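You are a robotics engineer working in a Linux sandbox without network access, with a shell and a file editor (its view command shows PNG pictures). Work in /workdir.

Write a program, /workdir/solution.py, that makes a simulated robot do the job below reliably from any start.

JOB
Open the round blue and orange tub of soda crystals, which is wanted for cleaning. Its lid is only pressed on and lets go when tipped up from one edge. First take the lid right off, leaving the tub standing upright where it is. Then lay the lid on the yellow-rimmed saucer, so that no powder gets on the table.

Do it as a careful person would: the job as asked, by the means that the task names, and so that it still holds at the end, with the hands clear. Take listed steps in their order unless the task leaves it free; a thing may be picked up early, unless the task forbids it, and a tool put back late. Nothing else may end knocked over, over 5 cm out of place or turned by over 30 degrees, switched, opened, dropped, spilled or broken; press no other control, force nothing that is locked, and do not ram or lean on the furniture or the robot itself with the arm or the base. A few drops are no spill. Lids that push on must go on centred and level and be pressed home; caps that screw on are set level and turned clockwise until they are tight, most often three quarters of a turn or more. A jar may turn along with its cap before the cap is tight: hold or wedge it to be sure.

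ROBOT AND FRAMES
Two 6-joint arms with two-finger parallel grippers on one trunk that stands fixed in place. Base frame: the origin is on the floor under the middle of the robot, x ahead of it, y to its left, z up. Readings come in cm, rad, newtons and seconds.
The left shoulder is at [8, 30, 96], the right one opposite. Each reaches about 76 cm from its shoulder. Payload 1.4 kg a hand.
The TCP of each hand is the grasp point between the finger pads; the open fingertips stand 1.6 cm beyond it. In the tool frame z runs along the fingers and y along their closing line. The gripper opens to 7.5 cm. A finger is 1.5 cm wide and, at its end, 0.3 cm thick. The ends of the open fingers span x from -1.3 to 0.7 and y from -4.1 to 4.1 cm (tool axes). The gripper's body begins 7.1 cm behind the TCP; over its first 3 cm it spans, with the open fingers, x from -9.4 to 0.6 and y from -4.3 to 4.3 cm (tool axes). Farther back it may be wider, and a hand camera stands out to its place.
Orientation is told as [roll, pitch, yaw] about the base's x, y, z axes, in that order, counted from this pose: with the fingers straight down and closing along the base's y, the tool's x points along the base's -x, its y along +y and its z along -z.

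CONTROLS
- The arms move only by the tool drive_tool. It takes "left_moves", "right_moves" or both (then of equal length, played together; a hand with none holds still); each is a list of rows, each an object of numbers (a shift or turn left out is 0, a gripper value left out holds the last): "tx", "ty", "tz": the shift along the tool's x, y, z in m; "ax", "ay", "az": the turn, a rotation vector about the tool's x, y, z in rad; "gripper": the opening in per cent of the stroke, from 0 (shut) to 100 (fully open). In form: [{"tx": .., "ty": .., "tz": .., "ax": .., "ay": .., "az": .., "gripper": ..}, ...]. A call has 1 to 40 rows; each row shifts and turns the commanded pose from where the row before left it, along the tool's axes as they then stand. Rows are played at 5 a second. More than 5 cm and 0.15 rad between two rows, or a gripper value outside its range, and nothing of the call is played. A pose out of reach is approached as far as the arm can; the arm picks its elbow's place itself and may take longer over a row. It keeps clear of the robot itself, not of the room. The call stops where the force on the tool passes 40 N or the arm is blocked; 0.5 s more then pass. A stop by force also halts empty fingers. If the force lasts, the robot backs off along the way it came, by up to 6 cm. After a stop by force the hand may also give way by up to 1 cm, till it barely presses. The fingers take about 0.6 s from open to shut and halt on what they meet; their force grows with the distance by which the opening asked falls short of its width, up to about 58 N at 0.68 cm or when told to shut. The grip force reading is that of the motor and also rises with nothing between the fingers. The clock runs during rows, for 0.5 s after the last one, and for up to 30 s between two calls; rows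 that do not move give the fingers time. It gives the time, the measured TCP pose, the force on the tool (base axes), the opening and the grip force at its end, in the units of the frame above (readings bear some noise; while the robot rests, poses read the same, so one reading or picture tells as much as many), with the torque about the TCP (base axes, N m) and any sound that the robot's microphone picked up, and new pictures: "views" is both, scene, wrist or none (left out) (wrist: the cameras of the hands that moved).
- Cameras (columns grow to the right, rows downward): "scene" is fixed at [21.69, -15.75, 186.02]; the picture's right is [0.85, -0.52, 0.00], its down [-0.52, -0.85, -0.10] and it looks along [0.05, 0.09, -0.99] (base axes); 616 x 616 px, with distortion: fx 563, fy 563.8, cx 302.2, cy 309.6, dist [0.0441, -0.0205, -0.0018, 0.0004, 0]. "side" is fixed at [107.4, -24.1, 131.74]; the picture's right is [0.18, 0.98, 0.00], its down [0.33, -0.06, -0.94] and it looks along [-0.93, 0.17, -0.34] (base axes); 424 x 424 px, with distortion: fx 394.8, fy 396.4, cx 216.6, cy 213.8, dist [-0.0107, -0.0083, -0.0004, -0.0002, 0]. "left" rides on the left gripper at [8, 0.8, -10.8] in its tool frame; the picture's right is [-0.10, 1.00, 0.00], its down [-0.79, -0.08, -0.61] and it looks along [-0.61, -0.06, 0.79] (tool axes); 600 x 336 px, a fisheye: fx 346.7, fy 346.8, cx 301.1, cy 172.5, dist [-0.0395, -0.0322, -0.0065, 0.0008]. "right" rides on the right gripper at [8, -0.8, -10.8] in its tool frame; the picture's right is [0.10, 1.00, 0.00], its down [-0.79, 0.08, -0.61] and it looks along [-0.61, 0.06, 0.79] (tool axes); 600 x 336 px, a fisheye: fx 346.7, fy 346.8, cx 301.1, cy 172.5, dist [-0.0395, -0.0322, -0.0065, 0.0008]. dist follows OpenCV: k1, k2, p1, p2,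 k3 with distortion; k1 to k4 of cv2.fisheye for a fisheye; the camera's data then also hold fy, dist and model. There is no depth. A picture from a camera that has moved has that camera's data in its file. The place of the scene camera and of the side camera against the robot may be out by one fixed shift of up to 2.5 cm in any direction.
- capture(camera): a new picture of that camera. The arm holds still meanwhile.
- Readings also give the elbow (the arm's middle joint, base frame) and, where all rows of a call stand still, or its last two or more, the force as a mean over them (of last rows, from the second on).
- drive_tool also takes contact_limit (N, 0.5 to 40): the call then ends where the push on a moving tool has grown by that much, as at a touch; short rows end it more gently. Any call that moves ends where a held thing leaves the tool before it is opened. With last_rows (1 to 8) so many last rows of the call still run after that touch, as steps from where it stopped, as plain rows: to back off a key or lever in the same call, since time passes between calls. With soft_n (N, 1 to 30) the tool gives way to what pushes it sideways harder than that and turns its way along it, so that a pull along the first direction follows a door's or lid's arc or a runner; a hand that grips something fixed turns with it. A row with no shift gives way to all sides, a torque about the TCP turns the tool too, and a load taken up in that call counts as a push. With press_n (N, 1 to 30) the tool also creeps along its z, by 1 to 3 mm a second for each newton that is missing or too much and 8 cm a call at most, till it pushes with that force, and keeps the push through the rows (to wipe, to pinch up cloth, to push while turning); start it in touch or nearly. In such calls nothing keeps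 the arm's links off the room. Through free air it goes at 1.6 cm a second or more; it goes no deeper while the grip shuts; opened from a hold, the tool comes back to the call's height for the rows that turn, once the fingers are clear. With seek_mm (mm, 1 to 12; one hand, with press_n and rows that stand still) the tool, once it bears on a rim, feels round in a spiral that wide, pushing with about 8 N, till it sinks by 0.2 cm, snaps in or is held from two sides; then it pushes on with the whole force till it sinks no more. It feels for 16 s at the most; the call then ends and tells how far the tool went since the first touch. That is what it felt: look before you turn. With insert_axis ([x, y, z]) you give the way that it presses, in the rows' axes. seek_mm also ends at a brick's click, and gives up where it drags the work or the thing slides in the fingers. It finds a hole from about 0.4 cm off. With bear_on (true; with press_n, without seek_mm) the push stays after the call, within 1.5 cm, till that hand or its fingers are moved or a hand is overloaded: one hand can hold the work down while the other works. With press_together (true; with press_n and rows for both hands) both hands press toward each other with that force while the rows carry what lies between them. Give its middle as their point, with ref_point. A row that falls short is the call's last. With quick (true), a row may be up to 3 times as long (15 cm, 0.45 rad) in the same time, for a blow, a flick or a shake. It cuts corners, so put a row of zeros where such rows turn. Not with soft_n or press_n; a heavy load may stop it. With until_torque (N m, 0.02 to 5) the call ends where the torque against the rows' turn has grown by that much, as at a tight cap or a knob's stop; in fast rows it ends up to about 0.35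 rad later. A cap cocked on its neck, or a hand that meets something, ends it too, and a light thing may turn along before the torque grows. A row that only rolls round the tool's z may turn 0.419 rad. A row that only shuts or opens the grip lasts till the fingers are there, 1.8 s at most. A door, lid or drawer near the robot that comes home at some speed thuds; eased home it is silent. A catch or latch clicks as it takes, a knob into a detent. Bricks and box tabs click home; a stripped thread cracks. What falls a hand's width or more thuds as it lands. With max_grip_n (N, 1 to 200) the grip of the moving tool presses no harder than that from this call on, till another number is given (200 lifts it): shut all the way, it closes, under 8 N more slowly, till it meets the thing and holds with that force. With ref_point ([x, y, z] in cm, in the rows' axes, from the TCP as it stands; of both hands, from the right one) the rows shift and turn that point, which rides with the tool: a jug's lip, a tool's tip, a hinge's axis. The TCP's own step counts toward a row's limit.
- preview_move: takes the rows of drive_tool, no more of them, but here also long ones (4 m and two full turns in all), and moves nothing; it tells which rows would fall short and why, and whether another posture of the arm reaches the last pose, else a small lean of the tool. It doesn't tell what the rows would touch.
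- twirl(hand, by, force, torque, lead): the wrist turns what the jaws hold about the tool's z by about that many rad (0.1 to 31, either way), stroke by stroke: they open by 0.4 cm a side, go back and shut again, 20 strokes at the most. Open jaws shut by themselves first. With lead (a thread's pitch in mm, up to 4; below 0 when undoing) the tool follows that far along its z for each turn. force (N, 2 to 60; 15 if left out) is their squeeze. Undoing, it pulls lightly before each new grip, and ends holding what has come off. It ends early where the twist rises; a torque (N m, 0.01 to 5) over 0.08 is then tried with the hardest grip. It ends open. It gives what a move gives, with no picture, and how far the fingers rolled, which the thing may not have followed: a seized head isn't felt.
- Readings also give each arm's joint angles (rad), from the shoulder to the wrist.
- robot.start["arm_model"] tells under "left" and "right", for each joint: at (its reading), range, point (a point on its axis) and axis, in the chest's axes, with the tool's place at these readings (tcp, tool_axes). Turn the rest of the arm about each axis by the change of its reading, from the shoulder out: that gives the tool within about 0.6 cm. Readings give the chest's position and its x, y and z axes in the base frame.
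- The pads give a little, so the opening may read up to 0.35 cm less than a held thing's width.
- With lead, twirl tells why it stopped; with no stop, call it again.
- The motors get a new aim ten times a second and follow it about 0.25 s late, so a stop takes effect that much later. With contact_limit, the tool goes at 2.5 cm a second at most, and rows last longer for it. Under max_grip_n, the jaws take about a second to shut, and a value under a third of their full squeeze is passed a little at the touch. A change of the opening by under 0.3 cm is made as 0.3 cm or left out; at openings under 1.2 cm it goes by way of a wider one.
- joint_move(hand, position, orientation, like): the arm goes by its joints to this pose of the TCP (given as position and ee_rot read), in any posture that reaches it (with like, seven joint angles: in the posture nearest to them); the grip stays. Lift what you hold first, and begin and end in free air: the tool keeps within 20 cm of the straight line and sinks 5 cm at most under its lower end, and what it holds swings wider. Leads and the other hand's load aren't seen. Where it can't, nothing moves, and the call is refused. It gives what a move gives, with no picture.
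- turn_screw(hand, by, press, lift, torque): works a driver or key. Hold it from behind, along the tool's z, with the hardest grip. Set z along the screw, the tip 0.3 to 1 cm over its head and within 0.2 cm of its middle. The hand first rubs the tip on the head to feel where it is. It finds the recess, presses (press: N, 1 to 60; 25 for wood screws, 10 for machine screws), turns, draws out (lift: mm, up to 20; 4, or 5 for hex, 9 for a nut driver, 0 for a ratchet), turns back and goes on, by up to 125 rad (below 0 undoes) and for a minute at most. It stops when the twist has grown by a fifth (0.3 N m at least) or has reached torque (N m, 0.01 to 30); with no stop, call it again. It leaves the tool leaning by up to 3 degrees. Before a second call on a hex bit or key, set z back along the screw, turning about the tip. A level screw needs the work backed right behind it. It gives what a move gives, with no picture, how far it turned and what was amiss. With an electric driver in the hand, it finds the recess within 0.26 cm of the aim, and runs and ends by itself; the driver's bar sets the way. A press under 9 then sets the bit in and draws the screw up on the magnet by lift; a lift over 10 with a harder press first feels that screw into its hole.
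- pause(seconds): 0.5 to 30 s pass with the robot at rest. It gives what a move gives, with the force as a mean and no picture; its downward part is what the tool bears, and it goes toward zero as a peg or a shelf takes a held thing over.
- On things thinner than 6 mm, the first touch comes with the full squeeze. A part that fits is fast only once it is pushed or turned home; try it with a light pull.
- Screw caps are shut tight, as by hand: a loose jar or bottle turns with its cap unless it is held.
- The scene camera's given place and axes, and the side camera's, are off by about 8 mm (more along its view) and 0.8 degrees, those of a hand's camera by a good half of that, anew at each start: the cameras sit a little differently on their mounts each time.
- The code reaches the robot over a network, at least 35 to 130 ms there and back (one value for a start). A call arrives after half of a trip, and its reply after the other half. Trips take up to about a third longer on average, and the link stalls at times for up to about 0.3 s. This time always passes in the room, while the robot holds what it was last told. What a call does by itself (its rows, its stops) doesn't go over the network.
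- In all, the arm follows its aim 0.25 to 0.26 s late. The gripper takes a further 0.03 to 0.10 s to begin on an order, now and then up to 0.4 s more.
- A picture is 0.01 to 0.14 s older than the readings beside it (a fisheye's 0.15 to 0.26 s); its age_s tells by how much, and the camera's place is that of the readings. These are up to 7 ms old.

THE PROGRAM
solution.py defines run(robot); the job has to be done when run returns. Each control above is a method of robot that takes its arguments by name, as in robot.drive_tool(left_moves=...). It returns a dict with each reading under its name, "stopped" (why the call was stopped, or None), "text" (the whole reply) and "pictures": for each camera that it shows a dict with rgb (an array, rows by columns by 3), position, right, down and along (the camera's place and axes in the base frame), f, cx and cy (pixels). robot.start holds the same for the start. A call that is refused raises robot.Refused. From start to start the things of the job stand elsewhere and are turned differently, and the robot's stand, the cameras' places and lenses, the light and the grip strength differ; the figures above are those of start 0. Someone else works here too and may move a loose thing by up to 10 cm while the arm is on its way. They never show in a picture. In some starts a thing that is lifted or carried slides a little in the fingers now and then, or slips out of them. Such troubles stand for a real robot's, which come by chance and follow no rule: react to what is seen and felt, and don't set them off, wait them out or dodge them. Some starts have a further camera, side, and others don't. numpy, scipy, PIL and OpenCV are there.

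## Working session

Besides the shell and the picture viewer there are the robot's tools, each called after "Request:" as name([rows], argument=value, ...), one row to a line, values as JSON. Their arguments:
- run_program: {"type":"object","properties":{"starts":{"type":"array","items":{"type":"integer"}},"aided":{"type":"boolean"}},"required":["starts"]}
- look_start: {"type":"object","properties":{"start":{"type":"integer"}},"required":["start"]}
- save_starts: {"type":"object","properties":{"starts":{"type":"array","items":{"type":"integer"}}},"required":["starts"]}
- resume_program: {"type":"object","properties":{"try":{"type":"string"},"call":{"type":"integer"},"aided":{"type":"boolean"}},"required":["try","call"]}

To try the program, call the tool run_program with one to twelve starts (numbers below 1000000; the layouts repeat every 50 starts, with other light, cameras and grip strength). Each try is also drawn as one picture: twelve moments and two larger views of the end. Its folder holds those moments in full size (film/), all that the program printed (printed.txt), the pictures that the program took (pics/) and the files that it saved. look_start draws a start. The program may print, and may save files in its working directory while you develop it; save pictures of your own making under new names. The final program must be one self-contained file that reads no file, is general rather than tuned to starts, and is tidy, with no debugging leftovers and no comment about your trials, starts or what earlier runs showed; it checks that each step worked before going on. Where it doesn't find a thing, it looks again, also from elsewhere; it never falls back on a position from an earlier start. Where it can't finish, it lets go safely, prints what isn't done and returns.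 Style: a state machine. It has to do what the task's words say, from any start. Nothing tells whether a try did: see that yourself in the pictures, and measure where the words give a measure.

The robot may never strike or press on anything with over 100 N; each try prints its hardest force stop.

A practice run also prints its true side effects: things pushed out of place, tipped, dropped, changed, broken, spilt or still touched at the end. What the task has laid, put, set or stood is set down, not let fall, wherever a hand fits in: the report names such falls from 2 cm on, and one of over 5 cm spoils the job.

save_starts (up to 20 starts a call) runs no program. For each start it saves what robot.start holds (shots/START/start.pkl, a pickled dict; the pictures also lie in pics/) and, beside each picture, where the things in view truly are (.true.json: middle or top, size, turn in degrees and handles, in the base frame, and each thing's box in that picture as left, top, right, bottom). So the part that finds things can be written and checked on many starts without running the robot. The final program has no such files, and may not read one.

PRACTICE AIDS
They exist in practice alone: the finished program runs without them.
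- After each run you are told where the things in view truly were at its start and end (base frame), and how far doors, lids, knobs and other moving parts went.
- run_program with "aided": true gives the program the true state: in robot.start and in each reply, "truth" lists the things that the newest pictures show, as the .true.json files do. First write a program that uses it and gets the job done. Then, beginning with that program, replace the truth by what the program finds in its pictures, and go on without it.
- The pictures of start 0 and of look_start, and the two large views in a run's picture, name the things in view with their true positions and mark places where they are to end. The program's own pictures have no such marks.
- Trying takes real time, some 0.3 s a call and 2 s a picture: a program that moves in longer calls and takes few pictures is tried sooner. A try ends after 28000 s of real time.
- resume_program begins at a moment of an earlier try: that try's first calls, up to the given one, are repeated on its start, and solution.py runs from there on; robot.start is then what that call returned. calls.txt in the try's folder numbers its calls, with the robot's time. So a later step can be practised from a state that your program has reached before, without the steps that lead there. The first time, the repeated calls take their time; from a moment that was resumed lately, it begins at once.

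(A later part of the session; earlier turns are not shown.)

```bash
cd /workdir && cat src/c_kin.py src/d_plan.py
```

```text
# ---------------------------------------------------------------- the arms

class Kinematics:
    """A swivel, three parallel pitch joints, and a wrist whose yaw and roll axes meet."""

    STRAIGHT = np.array([0, 0, np.pi / 2, 0, np.pi / 2, 0])

    def __init__(self, start, hand):
        model, chest = start["arm_model"][hand], np.array(start["chest axes"])
        self.at = np.array(model["at"])[JOINTS]
        self.low, self.high = np.array(model["range"])[JOINTS].T
        self.axis = unit(np.array(model["axis"])[JOINTS] @ chest)
        self.point = start["chest position"] + np.array(model["point"])[JOINTS] @ chest
        self.tcp = start["chest position"] + np.array(model["tcp"]) @ chest
        self.tool = Rotation.from_matrix((np.array(model["tool_axes"]) @ chest).T).as_matrix()

        position, self.straight, points, axes = self.chain(self.STRAIGHT)
        wrist = points[4] + axes[4] * (axes[4] @ (points[5] - points[4]))
        self.wrist = self.straight.T @ (wrist - position)
        self.signs = np.sign([axes[0, 2], axes[1, 1], axes[2, 1], axes[3, 1], axes[4, 2], axes[5, 0]])
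        self.links = np.diff(np.vstack([points[:4], wrist]), axis=0) @ [1j, 0, 1]
        self.stretched = np.pi / 2 - np.angle(self.links[2] / self.links[1])

    def chain(self, q):
        """The tool's position and axes, and a point and the axis of each joint."""
        rotation, shift, points, axes = np.eye(3), np.zeros(3), [], []
        for point, axis, angle in zip(self.point, self.axis, q - self.at):
            points.append(rotation @ point + shift)
            axes.append(rotation @ axis)
            rotation = rotation @ turn(axis * angle)
            shift = points[-1] - rotation @ point
        return rotation @ self.tcp + shift, rotation @ self.tool, np.array(points), np.array(axes)

    def pose(self, q):
        return self.chain(q)[:2]

    def solve(self, position, axes):
        """The joint angles for a pose, whatever their limits; too far bends the elbow backward."""
        reach = position + axes @ self.wrist - self.point[0]
        swivel = azimuth_of(reach)
        pitch, yaw, roll = Rotation.from_matrix(
            turn(-swivel * UP) @ axes @ self.straight.T).as_euler("YZX")
        foot, upper, fore, hand = self.links
        goal = reach[2] + 1j * np.hypot(*reach[:2]) - foot - hand * np.exp(1j * pitch)
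        cosine = (abs(goal) ** 2 - abs(upper) ** 2 - abs(fore) ** 2) / (2 * abs(upper * fore))
        bend = np.arccos(max(cosine, -1)) if cosine < 1 else -np.arccosh(cosine)
        elbow = bend - np.angle(fore / upper)
        shoulder = np.angle(goal / (upper + fore * np.exp(1j * elbow)))
        angles = [swivel, shoulder, elbow, pitch - shoulder - elbow, yaw, roll]
        return self.STRAIGHT + self.signs * angles

    def margin(self, q):
        """How far the joints are from their limits, a stretched elbow and a locked wrist."""
        bend = q[2] - self.stretched
        return min(*(q - self.low), *(self.high - q), bend * abs(bend) - 0.03, np.sin(q[4]) - 0.2)

    def reaches(self, q, room):
        return np.all(q > self.low + room) and np.all(q < self.high - room) and q[2] > self.stretched

    def give(self, q, force, point=TIP):
        """By how much the soft joints must be aimed beyond q to push so at a point of the tool."""
        position, tool, points, axes = self.chain(q)
        return np.cross(axes, position + tool @ point - points) @ force / 100 / STIFFNESS

    def strain(self, q, aim):
        """How hard the arm is held off its aim; at 1 the robot would take it for blocked."""
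        position, _, points, axes = self.chain(q)
        levers, lag = np.cross(axes, position - points), self.pose(aim)[0] - position
        force = 100 * np.linalg.solve(levers.T @ (levers / STIFFNESS[:, None]), lag)
        return max(np.linalg.norm(lag) / LAG_LIMIT, np.sqrt(np.linalg.norm(force) / FORCE_LIMIT))

    def balls(self, q):
        """Centres and radii of balls that stand for the hand and the forearm."""
        position, tool, points, _ = self.chain(q)
        forearm = np.linspace(points[3], points[2], 4)
        return np.vstack([position + HULL[:, :3] @ tool.T, forearm]), np.r_[HULL[:, 3], [3.3] * 4]

    def lowest(self, q):
        centres, radii = self.balls(q)
        return (centres[:, 2] - radii).min()


class Arm:
    """One arm: its readings, its aim, and what its camera has told about its errors."""

    def __init__(self, robot, hand):
        self.robot, self.hand = robot, hand
        self.kin = Kinematics(robot.start, hand)
        self.read(robot.start)
        self.aim = self.q
        self.home = np.array([self.q[0], -0.12, 1.52, 1.35, np.pi / 2, 0.0])  # raised and drawn back
        self.holds_lid = False
        self.offset = np.zeros(3)  # a thing's place in the readings, against that in the layout
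        self.lean = np.eye(3)  # turns true directions into those of the readings
        self.mount = np.zeros(3)  # the camera's true place against its given one, tool axes
        self.finger_views = []
        self.calibrate(Picture(robot.start["pictures"][hand]))

    def read(self, reply):
        self.position = np.array(reply[f"{self.hand}_position"])
        self.axes = Rotation.from_euler("xyz", reply[f"{self.hand}_ee_rot"]).as_matrix() @ FINGERS_DOWN
        self.tip = self.position + self.axes @ TIP
        self.q = np.array(reply[f"{self.hand}_joint angles"])[JOINTS]
        self.width = reply[f"{self.hand}_width"]

    def calibrate(self, picture):
        """Place the camera on its mount by where it sees the open fingers."""
        self.finger_views.append((picture, self.position, self.axes, self.width))
        self.mount = np.zeros(3)
        for step, count in ((0.08, 19), (0.025, 4)):
            line = np.arange(-count, count + 1) * step
            grid = np.stack(np.meshgrid(line, line, line[1::2]), -1).reshape(-1, 3)
            shifts = self.mount + grid @ picture.axes @ self.axes
            self.mount = shifts[sum(finger_match(*v, shifts) for v in self.finger_views).argmax()]

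    def picture(self):
        data = self.robot.capture(camera=self.hand)["pictures"][self.hand]
        if self.width > STROKE - 0.5 and len(self.finger_views) < 2:
            self.calibrate(Picture(data))
        picture = Picture(data)
        picture.position += self.axes @ self.mount
        finger = np.vstack([FINGER, [[0.8, 2.4, -7], [-9, 0, -7]]]) + [0, self.width / 2, 0]
        body = np.array([[x, y, z] for x in (1.5, -9) for y in (-6, 6) for z in (-6.6, -9)])
        parts = [finger, finger * [1, -1, 1], body] + [HELD_LID] * self.holds_lid
        for part in parts:
            picture.hide(self.position + part @ self.axes.T)
        return picture

    def feels_lid(self):
        return 0.5 < self.width < 1.4

    def locate(self, picture, outline, guess, span):
        """Where a level thing is in the arm's readings, or None; also learns how these lean."""
        fit = search(picture, outline, self.apparent(guess), self.lean @ UP, span)
        if fit is None:
            return None
        self.lean = turn(np.cross(UP, fit.normal))
        return self.actual(fit.top)

    def apparent(self, point):
        return self.tip + self.lean @ (point - self.tip)

    def actual(self, point):
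        return self.tip + self.lean.T @ (point - self.tip)

    def solve(self, tip, axes):
        """The joint readings at which the fingertips are at `tip` and the tool truly has `axes`."""
        return self.kin.solve(tip - self.lean @ axes @ TIP, self.lean @ axes)

    def angles(self, tip, axes):
        q = self.solve(tip, axes)
        if not self.kin.reaches(q, -0.05):
            raise Setback(f"the {self.hand} arm does not reach")
        return q

    def straight(self, tip, axes):
        """Aims that take the fingertips along a line, leading each joint by its friction."""
        here = self.lean.T @ self.axes
        swing = turn_vector(axes @ here.T)
        parts = np.linspace(0, 1, int(np.linalg.norm(tip - self.tip) / 2) + 2)
        line = np.array([self.angles(self.tip + f * (tip - self.tip), turn(f * swing) @ here)
                         for f in parts])
        steps, lead = np.diff(line, axis=0), self.aim - self.q
        ways = np.clip(steps / 0.002, -1, 1)
        leads = ways * np.clip(np.sign(steps) * lead, FRICTION_LAG, 2 * FRICTION_LAG)
        return list(line[1:] + self.q - line[0] + leads)

    def shifted(self, shift):
        """The aim for moving the hand a little while it keeps pushing as it does."""
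        axes = self.lean.T @ self.axes
        return self.aim + self.angles(self.tip + shift, axes) - self.angles(self.tip, axes)

    def overhead(self, goal, floor):
        """Aims that lead to `goal` with the whole hand above `floor` on the way."""
        path, start = [self.aim], self.kin.pose(self.aim)
        for rise in np.arange(1.5, floor - self.kin.lowest(self.aim) + 1.5, 1.5):
            q = self.kin.solve(start[0] + rise * UP, start[1])
            if not self.kin.reaches(q, 0.03):
                break
            path.append(q)
        for q in np.linspace(path[-1], goal, 14)[:-1]:
            while self.kin.lowest(q) < floor and q[1] > self.kin.low[1] + 0.1:
                q[1] -= 0.01
            path.append(q)
        return path + [goal]

    def course(self, path, pace):
        """A path cut fine, and how many rows it takes to get to each of its points."""
        path = np.clip([self.aim, *path], self.kin.low + 0.01, self.kin.high - 0.01)
        fine = np.vstack([self.aim, *(np.linspace(a, b, 4)[1:] for a, b in zip(path, path[1:]))])
        poses = [self.kin.pose(q) for q in fine]
        steps = [max(np.linalg.norm(b[0] - a[0]) / pace,
                     np.linalg.norm(turn_vector(b[1] @ a[1].T)) / 0.11, 1e-6)
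                 for a, b in zip(poses, poses[1:])]
        return fine, np.r_[0, np.cumsum(steps)]

    def rows(self, aims, width):
        poses, rows = [self.kin.pose(q) for q in (self.aim, *aims)], []
        for (a, axes), (b, then) in zip(poses, poses[1:]):
            step = np.r_[axes.T @ (b - a) / 100, turn_vector(axes.T @ then)]
            rows.append(dict(zip(("tx", "ty", "tz", "ax", "ay", "az"), step.tolist())))
            if width is not None:
                rows[-1]["gripper"] = float(np.clip(100 * width / STROKE, 0, 100))
        return rows


class Arms:
    """Both arms, driven alone or together along paths of joint angles."""

    def __init__(self, robot):
        self.robot = robot
        self.both = [Arm(robot, hand) for hand in HANDS]

    def drive(self, paths, widths=None, pace=3.5, rest=1, **options):
        courses = {arm: arm.course(path, pace) for arm, path in paths.items()}
        count = max(int(np.ceil(rows[-1])) for _, rows in courses.values())
        parts = np.r_[np.linspace(0, 1, max(count, 1) + 1)[1:], [1] * rest]
        for chunk in np.array_split(parts, (len(parts) + 39) // 40):
            moves = {}
            for arm, (fine, rows) in courses.items():
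                aims = np.column_stack([np.interp(chunk * rows[-1], rows, joint) for joint in fine.T])
                moves[f"{arm.hand}_moves"] = arm.rows(aims, (widths or {}).get(arm))
                arm.aim = aims[-1]
            reply = self.robot.drive_tool(**moves, **options)
            for arm in self.both:
                arm.read(reply)
                if reply["stopped"]:
                    arm.aim = arm.q
            if reply["stopped"]:
                raise Setback(reply["stopped"])

    def reset(self, arm):
        """Set the robot's commanded pose to the arm's aim; a stop leaves the two apart."""
        position, axes = arm.kin.pose(arm.aim)
        orientation = Rotation.from_matrix(axes @ FINGERS_DOWN).as_euler("xyz")
        try:
            arm.read(self.robot.joint_move(hand=arm.hand, position=position.tolist(),
                                           orientation=orientation.tolist(),
                                           like=np.insert(arm.aim, 2, 0).tolist()))
        except self.robot.Refused as refusal:
            print(f"The {arm.hand} arm's aim stays uncertain: {refusal}")

    def settle(self, poses, tolerance=0.25, **options):
        """Bring the fingertips to their poses, making up for sag and friction."""
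        for _ in range(4):
            paths = {arm: arm.straight(tip, axes) for arm, (tip, axes) in poses.items()
                     if np.linalg.norm((arm.tip - tip) * [0.6, 0.6, 1]) > tolerance}
            if paths:
                self.drive(paths, **options)

    def grip(self, arm, width, **options):
        self.drive({arm: []}, {arm: width}, **options)


# ---------------------------------------------------------------- planning

Attempt = namedtuple("Attempt", "squeeze strain lift stroke")
ATTEMPTS = (Attempt(15.0, 0.85, 3.0, 2.0), Attempt(21.0, 0.95, 4.0, 2.3), Attempt(26.0, 1.0, 5.0, 2.6))
PRY_DEPTH, PRY_WIDTH, PRY_LEAN = 2.7, 1.3, np.radians(6.5)
BRACE_DEPTH, BRACE_DOWNWARD = 3.4, 0.3
PINCH_DEPTH, PINCH_WIDTH, OVERHANG, GRIP = 0.4, 3.0, 2.8, 30
CARRY_RISE = 7.0
LAY_SHORT = 2.0  # how far before the saucer's middle the fingertips set the lid down
LAY_DIP, LEAVE_DIP = np.radians([14, 38])
LEAVE_WIDTH = 3.5
LEAVE_PATH = ((1.8, -0.1), (2.4, 4.2))  # how far up and back the opened hand goes from the lid
STANDOFF = 2.6
CLUTTER_HEIGHT = 5.0  # small things may stand about unseen


@dataclass
class Layout:
    """The top of the tub's lid and the middle of the saucer's rim."""
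    tub: np.ndarray
    saucer: np.ndarray
    seating: Seating

    def crowding(self, centres, radii):
        """How near these balls come to the table, the things and the trunk; inf if they touch."""
        heights = centres[:, 2] - (self.tub[2] - TUB_HEIGHT)
        rooms = [heights, np.maximum(centres[:, 0] - 15, centres[:, 2] - 103)]
        for middle, radius, height in ((self.tub, LID_RADIUS, TUB_HEIGHT),
                                       (self.saucer, SAUCER_RADIUS + 2, SAUCER_HEIGHT)):
            outside = np.linalg.norm(level(centres - middle), axis=1) - radius
            rooms.append(np.maximum(outside, heights - height))
        room = (np.array(rooms) - radii).min()
        beyond = level(centres - self.tub) @ (self.saucer - self.tub) < 0
        stoop = (CLUTTER_HEIGHT - heights + radii)[beyond].max(initial=0)
        return np.inf if room < 0.5 else 0.4 * max(3.0 - room, 0) ** 2 + stoop


def read_layout(picture, earlier):
    """The layout that a fixed camera shows, or None."""
    discs = find_discs(picture, SURVEY_HEIGHT)[:2]
    if len(discs) < 2:
        return None
    lid, saucer = sorted(discs, key=lambda disc: -disc.band)
    tub = lid.placed(LID_RADIUS)
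    if earlier:
        if abs(tub[2] - earlier.tub[2]) > TUB_HEIGHT / 2:
            return None
        tub = lid.at_height(earlier.tub[2])
    return Layout(tub, saucer.at_height(tub[2] - TUB_HEIGHT + SAUCER_HEIGHT), Seating())


@dataclass
class Approach:
    """How a hand meets the tub's wall."""
    arm: Arm
    ahead: np.ndarray  # the way it comes
    push: np.ndarray  # its force for each newton of squeeze
    axes: np.ndarray
    depth: float  # under the top of the lid
    width: float

    @property
    def distance(self):
        """How far before the tub's axis the fingertips touch."""
        aside = self.width / 2 * np.cross(UP, self.ahead) @ self.axes[:, 1]
        return np.sqrt(wall_radius(self.depth) ** 2 - aside ** 2)

    def pose(self, top, gap=0.0):
        corner = self.axes[:, 0] * TIP_HALF_WIDTH * np.clip(8 * self.ahead @ self.axes[:, 0], -1, 1)
        return top - (self.distance + gap) * self.ahead - self.depth * UP - corner, self.axes

    def slack(self, top):
        """How far the fingertips are below their height."""
        return self.pose(top)[0][2] - self.arm.tip[2]

    def is_at(self, top):
        """Whether the fingertips are at the tub rather than on their way to it."""
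        return abs(self.slack(top)) < 4 and flat_distance(self.arm.tip, self.pose(top)[0]) < 5

    def lookout(self, top):
        """A pose above the things from which the hand's camera has the tub in view."""
        x, y, z = self.axes.T
        place = 5 * UP - 13 * self.ahead
        if abs(y[2]) > 0.5:
            place = 9.5 * UP - 10.5 * unit(level(z)) + 2 * unit(level(x))
        easier = np.sign(np.cross(z, top - self.arm.kin.point[0])[2]) * UP
        for swing in np.arange(0, 0.5, 0.08):
            pose = top + turn(swing * easier) @ place, turn(swing * easier) @ self.axes
            if self.arm.kin.margin(self.arm.solve(*pose)) > 0.15:
                break
        return pose

    def give(self, q):
        """The joints' give for each newton of squeeze, whose level part aims at the tub's axis."""
        kin, axis = self.arm.kin, TIP + self.distance * self.ahead @ self.axes
        return kin.give(q, level(self.push), axis) + kin.give(q, self.push[2] * UP)

    def hardship(self, layout):
        top = layout.tub
        return hardship(self.arm, layout, [self.pose(top), self.pose(top, STANDOFF + 0.5)], self.give)


def hardship(arm, layout, poses, give=None):
    """How badly the poses suit an arm, the first being that of its work."""
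    kin, cost = arm.kin, 0.0
    for index, (tip, axes) in enumerate(poses):
        q = arm.solve(tip + arm.offset, axes)
        margin = kin.margin(q)
        if margin < -0.5:
            return np.inf
        if index == 0:
            centres, radii = kin.balls(q)
            centres = tip + (centres[1:] - centres[0]) @ arm.lean
            cost += layout.crowding(centres, radii[1:])
        if index == 0 and give:
            squeeze = 18.0
            loaded = q + squeeze * give(q)
            margin = min(margin, kin.margin(loaded) + 0.1)
            cost += 0.03 * max(22 - squeeze / max(kin.strain(q, loaded), 0.1), 0) ** 2
        cost += 20 * max(0.3 - margin, 0) ** 2 + 60 * max(0.03 - margin, 0)
    return cost


def awkwardness(slant):
    return slant ** 2 + 8 * max(abs(slant) - 0.53, 0)


def pry_ways(arm, azimuth):
    """Approaches, with their drawbacks, in which only the pad of the lower finger meets the wall."""
    inward = heading(azimuth)
    for slant in np.radians([0, 10, -10, 20, -20, 30, -30, 36, -36]):
        for sway in np.radians([0, 8, 16] if slant else [0]):
            y = unit(UP - inward * np.tan(PRY_LEAN) + np.cross(UP, inward) * np.tan(sway) * np.sign(slant))
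            z = heading(azimuth + slant)
            z = unit(z - UP * (z @ y) / y[2])
            for side in (1, -1):
                axes = np.column_stack([np.cross(side * y, z), side * y, z])
                yield awkwardness(slant) + 2 * sway, Approach(arm, inward, inward, axes, PRY_DEPTH, PRY_WIDTH)


def brace_ways(arm, azimuth):
    """Approaches, with their drawbacks, in which the wall lies between the wide open fingertips."""
    push = heading(azimuth) - BRACE_DOWNWARD * UP
    for slant in np.radians([0, 10, -10, 20, -20, 30, -30, 38, -38]):
        for dip in np.radians([36, 28]):
            axes = level_grip(azimuth + slant, dip)
            yield awkwardness(slant), Approach(arm, heading(azimuth + slant), push, axes, BRACE_DEPTH, STROKE)


def pinch_ways(arm, side, lid):
    """Approaches, with their drawbacks, to where the lid stands out from the wall."""
    for azimuth in np.radians(np.arange(-150, 151, 7.5)):
        ahead, axes = heading(azimuth), side_grip(azimuth, 0.04, side)
        depth = PINCH_DEPTH - LID_RADIUS * lid.slope @ ahead
        drawback = np.hypot(*lid.shift[:2]) - lid.overhang(ahead) + 30 * max(-lid.overhang(ahead), 0)
        yield drawback, Approach(arm, ahead, np.zeros(3), axes, depth, PINCH_WIDTH)


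def dislike(way, failed):
    """The drawback of an approach for being like those that have failed."""
    return sum(1.5 for f in failed if (f.arm, f.width) == (way.arm, way.width) and f.ahead @ way.ahead > 0.97)


def best_way(ways, layout, failed, bound=np.inf):
    best = np.inf, None
    for cost, way in ways:
        cost += dislike(way, failed)
        if cost < min(best[0], bound):
            cost += way.hardship(layout)
            if cost < best[0]:
                best = cost, way
    return best


def plan_clamp(arms, layout, failed):
    """The prying and the bracing hand's approaches, from opposite sides of the tub."""
    best = np.inf, None
    for azimuth in np.radians(np.arange(-155, -24, 7.5)):
        sides = list(zip(arms, (azimuth, azimuth + np.pi)))
        for prying, bracing in (sides, sides[::-1]):
            cost, brace = best_way(brace_ways(*bracing), layout, failed, best[0])
            if cost < best[0]:
                extra, pry = best_way(pry_ways(*prying), layout, failed, best[0] - cost)
                if cost + extra < best[0]:
                    best = cost + extra, (pry, brace)
    if best[1] is None:
        raise Setback("the hands cannot get at the tub from two sides")
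    return best[1]


@dataclass
class Laying:
    """How a hand that holds the lid by its rim comes at the saucer."""
    azimuth: float
    side: float

    def pose(self, saucer, rise, dip=0.0, back=0.0):
        """The pose with the lid over the saucer's middle and the fingertips `rise` over its rim."""
        tip = saucer - (LAY_SHORT + back) * heading(self.azimuth) + rise * UP
        return tip, side_grip(self.azimuth, dip, self.side)


def plan_lay(arm, layout, side):
    best, saucer = (np.inf, None), layout.saucer
    for azimuth in np.radians(np.arange(-120, 121, 10)):
        lay = Laying(azimuth, side)
        coming = [lay.pose(saucer, 3.0, LAY_DIP), lay.pose(saucer, 6.0), lay.pose(saucer, 16.0)]
        leaving = [lay.pose(saucer, rise, LEAVE_DIP, back) for rise, back in LEAVE_PATH[::-1]]
        cost = hardship(arm, layout, coming) + hardship(arm, layout, leaving)
        facing = heading(azimuth) @ unit(saucer - layout.tub)
        cost += max(facing, 0) * max(34 - flat_distance(saucer, layout.tub), 0) / 8
        if cost < best[0]:
            best = cost, lay
    return best


def plan_pinch(arms, layout, failed):
    """The approach of the hand that is to take the lid by its rim and carry it."""
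    best = np.inf, None
    for arm in arms:
        for side in (1, -1):
            laying, _ = plan_lay(arm, layout, side)
            cost, pinch = best_way(pinch_ways(arm, side, layout.seating), layout, failed, best[0] - laying if laying < np.inf else 0)
            if laying + cost < best[0]:
                best = laying + cost, (pinch,)
    if best[1] is None:
        raise Setback("no hand can take the lid to the saucer")
    return best[1]
```

```bash
cd /workdir && sed -n 1,330p src/e_job.py
```

```text
# ---------------------------------------------------------------- the job

class Job:
    """The state machine: each state is a method that returns the next one, or None at the end."""

    def __init__(self, robot):
        self.robot = robot
        self.arms = Arms(robot)
        self.layout = None
        self.ways = ()  # the approaches in use
        self.failed = []  # approaches that came to nothing
        self.attempt = 0  # the index of the attempt that is next
        self.unloaded = {}  # the aims at which the hands only just touch the tub
        self.squeeze = 0.0
        self.seat = None  # where the fingertips took the lid
        self.laying = None
        self.saucer = None  # its place in the readings of the arm that carries the lid
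        self.lid_loose = self.lid_off = self.lid_laid = False
        self.setbacks = []

    # ------------------------------------------------------------ moving

    def top(self, arm):
        return self.layout.tub + arm.offset

    def travel(self, goals, widths=None):
        """Move over the things to these joint angles; an arm without a goal goes home."""
        paths = {}
        for arm in self.arms.both:
            floor = self.top(arm)[2] + 3.5 if self.layout else arm.kin.lowest(arm.home)
            if arm in goals or np.abs(arm.aim - arm.home).max() > 0.05:
                paths[arm] = arm.overhead(goals.get(arm, arm.home), floor)
        if paths:
            self.arms.drive(paths, widths)

    def park(self, swing=0.0):
        goals = {arm: arm.home + [swing * np.sign(arm.kin.point[0, 1]), 0, 0, 0, 0, 0]
                 for arm in self.arms.both}
        self.travel(goals)
        for arm in goals:
            self.arms.reset(arm)

    def move_to(self, gap, **options):
        """Take the fingertips straight to this distance from the tub's wall."""
        self.arms.drive({way.arm: way.arm.straight(*way.pose(self.top(way.arm), gap))
                         for way in self.ways}, **options)

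    def mend_heights(self):
        """Bring fingertips that are too high or too low to their heights on the tub."""
        self.arms.settle({way.arm: (way.arm.tip + way.slack(self.top(way.arm)) * UP, way.axes)
                          for way in self.ways}, 0.45, pace=0.5)

    def touch(self, gap):
        """Line the fingertips up by sight, then bring them slowly to the wall."""
        for way in self.ways:
            for _ in range(3):
                change = self.find_tub(way.arm, 2.5)
                self.arms.settle({way.arm: way.pose(self.top(way.arm), 1.8)}, 0.4)
                if change < 0.5:
                    break
        self.arms.settle({way.arm: way.pose(self.top(way.arm), 0.9) for way in self.ways}, pace=1.0)
        self.move_to(gap, pace=0.4)
        self.mend_heights()

    def back_off(self, gap):
        """Take the hands from the tub, lowering them first so that a raised lid is not dragged."""
        self.mend_heights()
        self.move_to(gap, pace=1.0)

    def take_rim(self, arm):
        self.arms.grip(arm, 0.0, max_grip_n=GRIP, rest=2)
        if not arm.feels_lid():
            raise Setback("the fingers missed the lid's rim")

    def carry_to(self, arm, tip, axes):
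        """Take the lid, held level and clear of the tub, to this pose."""
        self.arms.drive({arm: arm.overhead(arm.angles(tip, axes), self.top(arm)[2] + 2)}, pace=2.0)

    # ------------------------------------------------------------ looking

    def fixed_views(self):
        for camera in ("scene", "side"):
            if camera in self.robot.start["pictures"]:
                yield Picture(self.robot.capture(camera=camera)["pictures"][camera])

    def find_tub(self, arm, span):
        """Correct the tub's place by the hand's camera; gives the size of the correction."""
        picture, before = arm.picture(), self.top(arm)
        if self.lid_loose and span > NEAR:
            self.layout.seating = seating(picture, arm.apparent(before), arm.lean @ UP, span)
        top = arm.locate(picture, self.layout.seating.outline, before, span)
        if top is None:
            raise Setback("the tub and its lid are not where they were")
        arm.offset = top - self.layout.tub
        return np.linalg.norm(top - before)

    def sight(self, plan):
        """Plan the approaches, look at the tub from their lookouts, and plan anew from the sight."""
        for look in range(3):
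            self.ways = plan(self.arms.both, self.layout, self.failed)
            goals = {way.arm: way.arm.angles(*way.lookout(self.top(way.arm))) for way in self.ways}
            self.travel(goals, {way.arm: way.width if look else STROKE for way in self.ways})
            if max([self.find_tub(way.arm, FAR) for way in self.ways]) < 2.0 and look:
                break
        self.move_to(STANDOFF, widths={way.arm: way.width for way in self.ways}, pace=1.5)

    def tub_at_hand(self, arm):
        return fit_outline(arm.picture(), self.layout.seating.outline, arm.apparent(self.top(arm)),
                           arm.lean @ UP)

    def lid_gap(self, arm, tub):
        """How far the lid's near edge stands above its seat on the tub; nan if that is unclear."""
        picture = arm.picture()
        body = fit_outline(picture, body_outline, tub.top, tub.normal, slack=0.5, lean=0.04)
        return lid_rise(picture, body) if body.share > 0.5 else np.nan

    # ------------------------------------------------------------ states: loosening the lid

    def survey(self):
        """Find the tub and the saucer, if need be with the arms swung aside."""
        for swing in (0.0, 0.3):
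            self.park(swing)
            for picture in self.fixed_views():
                layout = read_layout(picture, self.layout)
                if layout:
                    self.layout = layout
                    for arm in self.arms.both:
                        arm.offset[:2] = 0
                    return self.sight_lid if self.lid_loose else self.sight_tub
        raise Setback("the saucer and the tub with its lid are not both in view")

    def sight_tub(self):
        self.sight(plan_clamp)
        return self.clamp

    def clamp(self):
        """Squeeze the tub's wall between the two hands, as hard as asked or as they can."""
        self.touch(0.0)
        self.unloaded = {way.arm: way.arm.aim for way in self.ways}
        touches, attempt = [way.arm.tip for way in self.ways], ATTEMPTS[self.attempt]
        for force in np.linspace(0, attempt.squeeze, int(attempt.squeeze / 3) + 2)[1:]:
            aims = {way.arm: self.unloaded[way.arm] + force * way.give(way.arm.q)
                    for way in self.ways}
            if max(arm.kin.strain(arm.q, aim) for arm, aim in aims.items()) > attempt.strain:
                break
            self.arms.drive({arm: [aim] for arm, aim in aims.items()}, rest=0)
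            self.squeeze = force
            if any(np.linalg.norm(way.arm.tip - tip) > 2.2 for way, tip in zip(self.ways, touches)):
                self.arms.drive({arm: [aim] for arm, aim in self.unloaded.items()}, rest=0)
                raise Setback("the tub slides between the hands")
        return self.pry

    def pry(self):
        """Open the jaws under the lid's skirt so that its edge comes up, and ease it down again."""
        way, attempt = self.ways[0], ATTEMPTS[self.attempt]
        self.attempt = (self.attempt + 1) % len(ATTEMPTS)
        arm, clamped, lift = way.arm, way.arm.aim, min(attempt.lift, 0.35 * self.squeeze)
        lifting = arm.shifted(0.25 * UP) + arm.kin.give(arm.q, lift * UP)
        self.arms.drive({arm: [lifting]}, {arm: PRY_WIDTH + 0.5}, rest=0)
        tub = self.tub_at_hand(arm)
        width = arm.width + attempt.stroke + np.clip(way.slack(self.top(arm)) + 0.3, -0.4, 0.8)
        for further in (0.0, 0.5):
            try:
                self.arms.grip(arm, width + further, rest=0)
            finally:
                self.lid_loose = self.lid_gap(arm, tub) > 0.14
            if self.lid_loose:
                break
        self.arms.drive({arm: [clamped]}, {arm: PRY_WIDTH}, rest=0)
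        return self.unclamp

    def unclamp(self):
        self.arms.drive({arm: [aim] for arm, aim in self.unloaded.items()}, pace=1.0, rest=0)
        self.back_off(STANDOFF + 0.5)
        if self.lid_loose:
            self.ways = ()
            return self.survey
        if self.attempt:
            return self.clamp
        raise Setback("the lid does not let go")

    # ------------------------------------------------------------ states: moving the lid

    def sight_lid(self):
        self.sight(plan_pinch)
        return self.pinch

    def pinch(self):
        """Take the loose lid by as much as it stands out from the tub's wall."""
        way = self.ways[0]
        overhang = min(self.layout.seating.overhang(way.ahead), OVERHANG)
        self.touch(-0.2 - overhang)
        self.take_rim(way.arm)
        self.seat = way.arm.tip
        return self.draw if overhang < OVERHANG - 0.7 else self.lift

    def draw(self):
        """Raise the lid, seeing to it that the tub stays behind, and draw it over the tub's rim."""
        way = self.ways[0]
        arm, overhang = way.arm, self.layout.seating.overhang(way.ahead)
        tub, back = self.tub_at_hand(arm), self.seat - (OVERHANG - overhang) * way.ahead
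        for rise in (1.4, 1.8, 2.2):
            self.arms.drive({arm: arm.straight(self.seat + rise * UP, way.axes)}, pace=0.5)
            if arm.tip[2] > self.seat[2] + 1.1 and (overhang > 0.6 or self.lid_gap(arm, tub) > 0.5):
                self.arms.drive({arm: arm.straight(back + rise * UP, way.axes)}, pace=0.7)
                self.arms.settle({arm: (back + 0.4 * UP, way.axes)}, 0.3, pace=0.5)
                self.arms.grip(arm, PINCH_WIDTH)
                return self.regrip
        self.arms.drive({arm: arm.straight(self.seat, way.axes)}, pace=0.5)
        self.lid_loose = False
        raise Setback("the lid does not come off")

    def regrip(self):
        """Take the lid again, now with the fingers well over and under it."""
        way = self.ways[0]
        arm, deep = way.arm, self.seat - 0.1 * way.ahead - 0.2 * UP
        for back in (flat_distance(arm.tip, deep), 0.0):
            self.arms.settle({arm: (deep - back * way.ahead, way.axes)}, 0.3, pace=0.7)
        self.take_rim(arm)
        return self.lift

    def lift(self):
        way = self.ways[0]
        way.arm.holds_lid = self.lid_off = True
        self.arms.drive({way.arm: way.arm.straight(self.seat + CARRY_RISE * UP, way.axes)}, pace=0.8)
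        return self.carry

    def carry(self):
        """Bring the lid over the saucer and line it up by sight."""
        arm = self.ways[0].arm
        _, self.laying = plan_lay(arm, self.layout, np.sign(arm.axes[2, 1]))
        if self.laying is None:
            raise Setback("the hand cannot get at the saucer")
        self.saucer = self.layout.saucer + arm.offset
        self.carry_to(arm, *self.laying.pose(self.saucer, TUB_HEIGHT - SAUCER_HEIGHT + CARRY_RISE))
        self.arms.drive({arm: arm.straight(*self.laying.pose(self.saucer, 12.0))}, pace=1.5)
        for rise, span in ((9.0, FAR), (6.0, NEAR)):
            saucer = arm.locate(arm.picture(), saucer_outline, self.saucer, span)
            if saucer is None:
                raise Setback("the saucer is not where it was")
            self.saucer = saucer
            self.arms.settle({arm: self.laying.pose(saucer, rise)}, 0.4, pace=1.5)
        if not arm.feels_lid():
            raise Setback("the lid has slipped from the fingers")
        return self.lay

    def lay(self):
        """Set the lid's far edge down on the saucer; whatever stops the hand ends the descent."""
        arm, pose = self.ways[0].arm, self.laying.pose
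        with suppress(Setback):
            self.arms.settle({arm: pose(self.saucer, 4.0, LAY_DIP)}, 0.3, pace=1.0)
            self.arms.drive({arm: arm.straight(*pose(self.saucer, 2.4, LAY_DIP))}, pace=0.5)
        return self.release

    def release(self):
        """Open, and let the lid's near edge slide down off the lower finger."""
        arm, pose = self.ways[0].arm, self.laying.pose
        arm.holds_lid = False
        self.arms.grip(arm, LEAVE_WIDTH)
        for rise, back in LEAVE_PATH:
            self.arms.drive({arm: arm.straight(*pose(self.saucer, rise, LEAVE_DIP, back))}, pace=0.5)
        return self.check

    def check(self):
        """See from above that the lid lies on the saucer."""
        arm, self.ways = self.ways[0].arm, ()
        for rise, aside in ((11.0, 0.0), (15.0, 4.0)):
            tip, axes = self.laying.pose(self.saucer, rise, LEAVE_DIP, 5.0)
            self.arms.drive({arm: arm.straight(tip + aside * axes[:, 0], axes)}, {arm: STROKE})
            lid = search(arm.picture(), lid_outline, arm.apparent(self.saucer), arm.lean @ UP, 4.0)
            if lid and flat_distance(arm.actual(lid.top), self.saucer) < 3.0:
                self.lid_laid = True
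                return self.finish
        raise Setback("the lid does not lie on the saucer")

    def finish(self):
        self.park()

    # ------------------------------------------------------------ states: after a setback

    def recover(self):
        """Get the hands clear of the things and begin again with a fresh look."""
        if any(arm.holds_lid and arm.feels_lid() for arm in self.arms.both):
            return self.bring_back
        self.failed += self.ways
        try:
            for way in self.ways:
                way.arm.holds_lid = False
                self.arms.grip(way.arm, way.width)
            if any(way.is_at(self.top(way.arm)) for way in self.ways):
                self.back_off(STANDOFF + OVERHANG * self.lid_loose)
        finally:
            self.ways = ()
        return self.finish if self.lid_laid or len(self.setbacks) >= MOST_SETBACKS else self.survey

    def bring_back(self):
        """Hold the lid over the tub again and look for the saucer anew."""
        way = self.ways[0]
        self.carry_to(way.arm, self.seat + CARRY_RISE * UP, way.axes)
        if self.setbacks[-2:-1] != self.setbacks[-1:] and len(self.setbacks) < MOST_SETBACKS:
            for picture in self.fixed_views():
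                for disc in find_discs(picture, SURVEY_HEIGHT):
                    saucer = disc.at_height(self.layout.saucer[2])
                    if (flat_distance(saucer, self.layout.tub) > LID_RADIUS + SAUCER_RADIUS - 1
                            and abs(disc.placed(SAUCER_RADIUS)[2] - saucer[2]) < 5):
                        self.layout.saucer = saucer
                        return self.carry
        return self.put_back

    def put_back(self):
        """Set the lid down on the tub where it was taken."""
        way = self.ways[0]
        self.arms.drive({way.arm: way.arm.straight(self.seat + 0.3 * UP, way.axes)}, pace=0.5)
        way.arm.holds_lid = self.lid_off = False
        return self.recover


def run(robot):
    job = Job(robot)
    state = job.survey
    while state is not None:
        try:
            state = state()
        except (Setback, robot.Refused) as setback:
            job.setbacks.append(str(setback))
            state = job.recover if len(job.setbacks) < MOST_SETBACKS + 4 else None
    if not job.lid_laid:
        undone = "lay the lid" if job.lid_off else "take the lid off the tub and lay it"
```

```bash
cd /workdir && sed -n 331,800p src/e_job.py; cat dev/dbg.py
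```

```text
        print(f"Not done: {undone} on the saucer ({job.setbacks[-1]}).")


# ------------------------------------------------ dev logging
import pickle, time
np.set_printoptions(precision=2, suppress=True, linewidth=200)
LAST = {}
_print = print; LOG = []
def print(*a):
    t = ' '.join(str(x) for x in a); LOG.append(t)
    if t.startswith(('Not done', '!')): _print(t[:150])
def _truth(r):
    t = r.get('truth')
    if not t: return ''
    if isinstance(t, dict): t = t.get('things', t)
    LAST.update({x['name']: x for x in t}); T = {x['name']: x for x in t}
    return ' '.join(f"{k[:4]}{T[k]['centre']}t{T[k]['tilt']}y{T[k]['yaw']:.0f}" for k in ('soda crystals tub', 'lid', 'saucer') if k in T).replace(', ', ',')
class Spy:
    def __init__(s, robot): s.r = robot; s.start = robot.start; s.Refused = robot.Refused; s.n = 0
    def __getattr__(s, k): return getattr(s.r, k)
    def capture(s, **kw):
        r = s.r.capture(**kw); s.n += 1; print(f'  #{s.n} cap', kw['camera'], _truth(r)); return r
    def joint_move(s, **kw):
        s.n += 1; return s.r.joint_move(**kw)
    def drive_tool(s, **kw):
        r = s.r.drive_tool(**kw); s.n += 1; s.last = r; s.kw = kw
        snd = [l for l in r['text'].split('\n') if 'sound' in l.lower() or 'short' in l.lower()]
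        if r['stopped'] or snd: print(f'  #{s.n} STOP', r['stopped'], snd)
        return r
JL = []
_drive = Arms.drive
def drive(s, paths, widths=None, **kw):
    before = {a: (a.aim.copy(), a.q.copy()) for a in paths}
    try: _drive(s, paths, widths, **kw)
    finally:
        for a in paths: JL.append(dict(n=s.robot.n, hand=a.hand, aim0=before[a][0], q0=before[a][1], aim=a.aim.copy(), q=a.q.copy(), path=np.array(paths[a]), F=s.robot.last[a.hand + '_wrist_force']))
        r = s.robot.last; o = f"  #{s.robot.n} t{r['time_s']:.0f}"
        for a in paths:
            p, R = a.kin.pose(a.aim)
            o += f" | {a.hand[0]} {a.tip} e{a.position - p} w{a.width:.2f} F{np.round(r[a.hand + '_wrist_force']).astype(int)} m{a.kin.margin(a.q):.2f}"
        print(o, _truth(r))
Arms.drive = drive
def _pack(p):
    if not hasattr(p, 'pk'): p.pk = {**{k: v for k, v in p.__dict__.items() if k not in ('rgb', 'hidden', 'channels')}, 'rgb': cv2.imencode('.png', p.rgb.astype(np.uint8))[1], 'hidden': cv2.imencode('.png', p.hidden)[1]}
    return p.pk
_fit = fit_outline
FITS = []
def fit_outline(picture, outline, top, normal=UP, *aa, **kw):
    f = _fit(picture, outline, top, normal, *aa, **kw)
    print(f'     fit {outline.__name__[:-8] or 'tub'} {f.top} d{f.top - top} n{np.degrees(f.normal[:2])} {f.found} {f.share:.2f}')
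    FITS.append(dict(n=ROBOT.n, outline=outline.__name__, seat=getattr(outline, '__self__', None) and (outline.__self__.shift, outline.__self__.slope), top=top, normal=normal, kw=kw, fit=(f.top, f.normal, f.found, f.share), pic=_pack(picture), truth=dict(LAST)))
    return f
def _wrap(cls, name):
    g = getattr(cls, name)
    def h(*a, **k):
        v = g(*a, **k); print('     ' + name, v); return v
    setattr(cls, name, h)
_wrap(Arm, 'locate'); _wrap(Job, 'lid_gap')
def push_of(arm):
    G = np.column_stack([arm.kin.give(arm.q, e) for e in np.eye(3)]); w = 1 / FRICTION_LAG
    return np.linalg.lstsq(G * w[:, None], (arm.aim - arm.q) * w, rcond=None)[0]
_clamp = Job.clamp
def clamp(s):
    v = _clamp(s); s.sq = s.squeeze; print('   SQUEEZE', s.sq, [(push_of(w.arm).round(0), round(float(w.arm.kin.strain(w.arm.q, w.arm.aim)), 2)) for w in s.ways]); return v
Job.clamp = clamp
_pry = Job.pry
SUM = []
def pry(s):
    v = _pry(s); print('   POPPED', s.lid_loose, s.sq); SUM.append(f"Q{s.sq:.0f}{'+' if s.lid_loose else '-'}"); return v
Job.pry = pry
_pc = plan_clamp
def _desc(a): return f"{a.arm.hand} in {np.degrees(azimuth_of(a.ahead)):.0f} hd {np.degrees(azimuth_of(a.axes[:,2])):.0f} dip {-np.degrees(np.arcsin(a.axes[2,2])):.0f} s{a.axes[2,1]:.2f} off{a.arm.offset}"
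def plan_clamp(arms, layout, *a):
    r = _pc(arms, layout, *a); print('   PLAN', layout.tub, layout.saucer, _desc(r[0]), '|', _desc(r[1]), [round(w.hardship(layout), 1) for w in r]); return r
_pp = plan_pinch
def plan_pinch(arms, layout, *a):
    r = _pp(arms, layout, *a); print('   PLAN', layout.tub, layout.saucer, _desc(r[0])); return r
_fd = find_discs
def find_discs(p, *a):
    r = _fd(p, *a); print('     discs', [(d.centre[:2].round(1), round(float(d.radius), 2), round(float(d.score), 2), round(float(d.band))) for d in r]); return r
_seating = seating
def seating(*a):
    v = _seating(*a); print('     seating', v.shift, np.degrees(v.slope)); return v
def _state(name):
    g = getattr(Job, name)
    def h(s):
        print(name)
        try: return g(s)
        except Setback as e: print('! ' + name + ':', str(e)[:60]); raise
    setattr(Job, name, h)
def _states():
    for n in 'survey sight_tub clamp pry unclamp sight_lid pinch draw regrip lift carry lay release check finish recover bring_back put_back centre'.split():
        if hasattr(Job, n): _state(n)
def _result():
    if 'lid' not in LAST: return ''
    L, S = LAST['lid'], LAST['saucer']; return f"lid off {flat_distance(L['centre'], S['centre']):.1f} z{L['centre'][2]} t{L['tilt']} n{ROBOT.n}"
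_run = run
def run(robot):
    global ROBOT
    _states(); ROBOT = Spy(robot); print(_truth(robot.start))
    try: _run(ROBOT)
    except Exception:
        import traceback; print('! ' + traceback.format_exc()[-140:]); LOG.append(traceback.format_exc())
    finally: print('!', *SUM, _result()); open('log.txt', 'w').write('\n'.join(LOG) + '\n'); pickle.dump(FITS, open('fits.pkl', 'wb')); pickle.dump(JL, open('joints.pkl', 'wb'))
```

```bash
cd /workdir && cat pl.sh pl2.sh; ./pl2.sh 39_66 pinch check | cut -c1-230 | head -90
```

```text
#!/bin/sh
# pl.sh RUN_START [pattern] [width]: compact log, e.g. pl.sh 17_4
d=/workdir/runs/$(printf %03d ${1%_*})_start${1#*_}; f=$d/log.txt; [ -f $f ] || f=$d/printed.txt
if [ -n "$S" ]; then e='s/ soda\[[^]]*\]t[0-9]*y[-0-9]*//'; else e='s/ sauc\[[^]]*\]t[0-9]*y[-0-9]*//'; fi
sed -e "$e" -e 's/\(\.[0-9][0-9]\)[0-9]*/\1/g' -e 's/  */ /g' -e 's/\[ /[/g' -e 's/ \]/]/g' $f | grep -E "${2:-.}" | cut -c1-${3:-200}
#!/bin/sh
# pl2.sh RUN_START from to : compact part of a log
/workdir/pl.sh $1 . 300 | sed -n "/^$2/,/^$3/p" | grep -v -E "${4:-fit| cap}" | sed -e 's/ m0\.[0-9]*//g' -e 's/,94.0\]/]/' -e 's/np.float64//g' -e 's/soda/T/' -e 's/lid\[/L[/' | cut -c1-200
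pinch
 locate [50.95 -14.21 100.84]
 #72 t93 | r [43.74 -13.22 100.37] e[-0.2 -0.11 -0.04] w3.05 F[-2 -2 1] T[51.5,-14.1]t0y132 L[51.6,-14.1,99.3]t0y131
 #73 t94 | r [44.6 -13.33 100.21] e[-0.21 -0.11 0.11] w3.05 F[-2 -2 1] T[51.5,-14.1]t0y132 L[51.6,-14.1,99.3]t0y131
 #74 t95 | r [45.54 -13.4 100.38] e[-0.37 -0.03 0.17] w3.05 F[-4 -2 1] T[51.9,-14.1]t0y132 L[51.9,-14.1,99.3]t0y131
 #75 t97 | r [45.59 -13.37 100.42] e[-0.32 0.01 0.2] w0.87 F[-3 -1 0] T[52.0,-14.2]t0y132 L[52.0,-14.2,99.5]t3y130
draw
 #77 t100 | r [45.67 -13.22 101.68] e[-0.08 -0.02 -0.56] w0.87 F[0 1 -2] T[52.1,-14.2]t0y132 L[52.1,-14.1,99.8]t6y130
 lid_gap 1.03
 #79 t102 | r [42.94 -12.9 101.59] e[0.4 0.18 -0.56] w0.85 F[4 2 -2] T[49.6,-13.9]t0y131 L[49.6,-13.9,100.0]t4y131
 #80 t103 | r [42.75 -12.92 100.81] e[0.23 0.08 0.36] w0.85 F[2 -1 1] T[49.4,-13.9]t0y131 L[49.4,-14.0,99.5]t2y131
 #81 t104 | r [42.73 -12.98 100.72] e[0.21 0.02 0.27] w2.95 F[1 -2 2] T[49.4,-13.9]t0y131 L[49.4,-13.9,99.3]t0y130
regrip
 #82 t105 | r [42.71 -12.99 100.05] e[0.02 -0.04 0.22] w2.95 F[0 0 2] T[49.4,-13.9]t0y131 L[49.4,-13.9,99.3]t0y130
 #83 t107 | r [45.21 -13.5 100.08] e[-0.48 -0.2 0.31] w2.95 F[-5 -1 2] T[51.5,-14.4]t0y134 L[51.5,-14.4,99.3]t0y134
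 #84 t109 | r [45.43 -13.42 100.35] e[-0.26 -0.12 0.57] w0.85 F[-4 -1 2] T[51.8,-14.4]t0y135 L[51.8,-14.4,99.5]t3y134
lift
 #85 t112 | r [45.56 -13.31 107.27] e[-0.1 -0.05 -0.62] w0.85 F[-2 0 -2] T[51.8,-14.4]t0y134 L[51.9,-14.2,104.9]t12y134
carry
 #86 t116 | r [50.48 18.12 108.19] e[-0.06 -0.42 0.35] w0.87 F[-2 -5 0] T[51.8,-14.4]t0y134 L[56.9,19.5,105.7]t7y161
 #87 t118 | r [50.57 18.53 103.18] e[0.11 -0.22 0.79] w0.87 F[0 -2 1] T[51.8,-14.4]t0y134 L[57.1,19.9,100.7]t7y161
 locate [52.14 18.3 92.]
 #89 t119 | r [50.25 17.65 101.05] e[-0.15 0.09 0.88] w0.87 F[1 1 1] T[51.8,-14.4]t0y134 L[56.5,19.4,98.5]t7y161
 locate [52.32 18.1 92.01]
 #91 t120 | r [50.36 17.31 97.89] e[-0.2 0.12 0.87] w0.85 F[0 0 3] T[51.8,-14.4]t0y134 L[56.7,19.0,95.4]t7y161
lay
 #92 t122 | r [50.44 17.35 95.7] e[-0.19 -0.07 -1.05] w0.85 F[-1 0 -3] T[51.8,-14.4]t0y134 L[56.3,18.6,92.1]t18y160
 #93 t123 | r [50.36 17.55 96.1] e[-0.06 -0.12 -0.28] w0.85 F[-2 -4 0] T[51.8,-14.4]t0y134 L[56.4,18.6,92.7]t18y160
 #94 t125 | r [50.47 17.42 94.64] e[-0.08 0.19 1.01] w0.85 F[-2 0 2] T[51.8,-14.4]t0y134 L[56.4,18.6,91.3]t17y160
release
 #95 t126 | r [50.51 17.39 94.53] e[-0.04 0.16 0.9] w3.56 F[-1 1 0] T[51.8,-14.4]t0y134 L[56.3,18.6,91.0]t7y161
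 #96 t128 | r [50.46 17.36 93.72] e[-0.16 0.03 0.54] w3.56 F[-6 -8 -1] T[51.8,-14.4]t0y134 L[56.3,18.6,90.9]t1y161
 #97 t131 | r [46.28 16.13 94.11] e[0.03 0.05 -0.79] w3.56 F[4 5 0] T[51.8,-14.4]t0y134 L[56.3,18.6,90.9]t0y162
check
```

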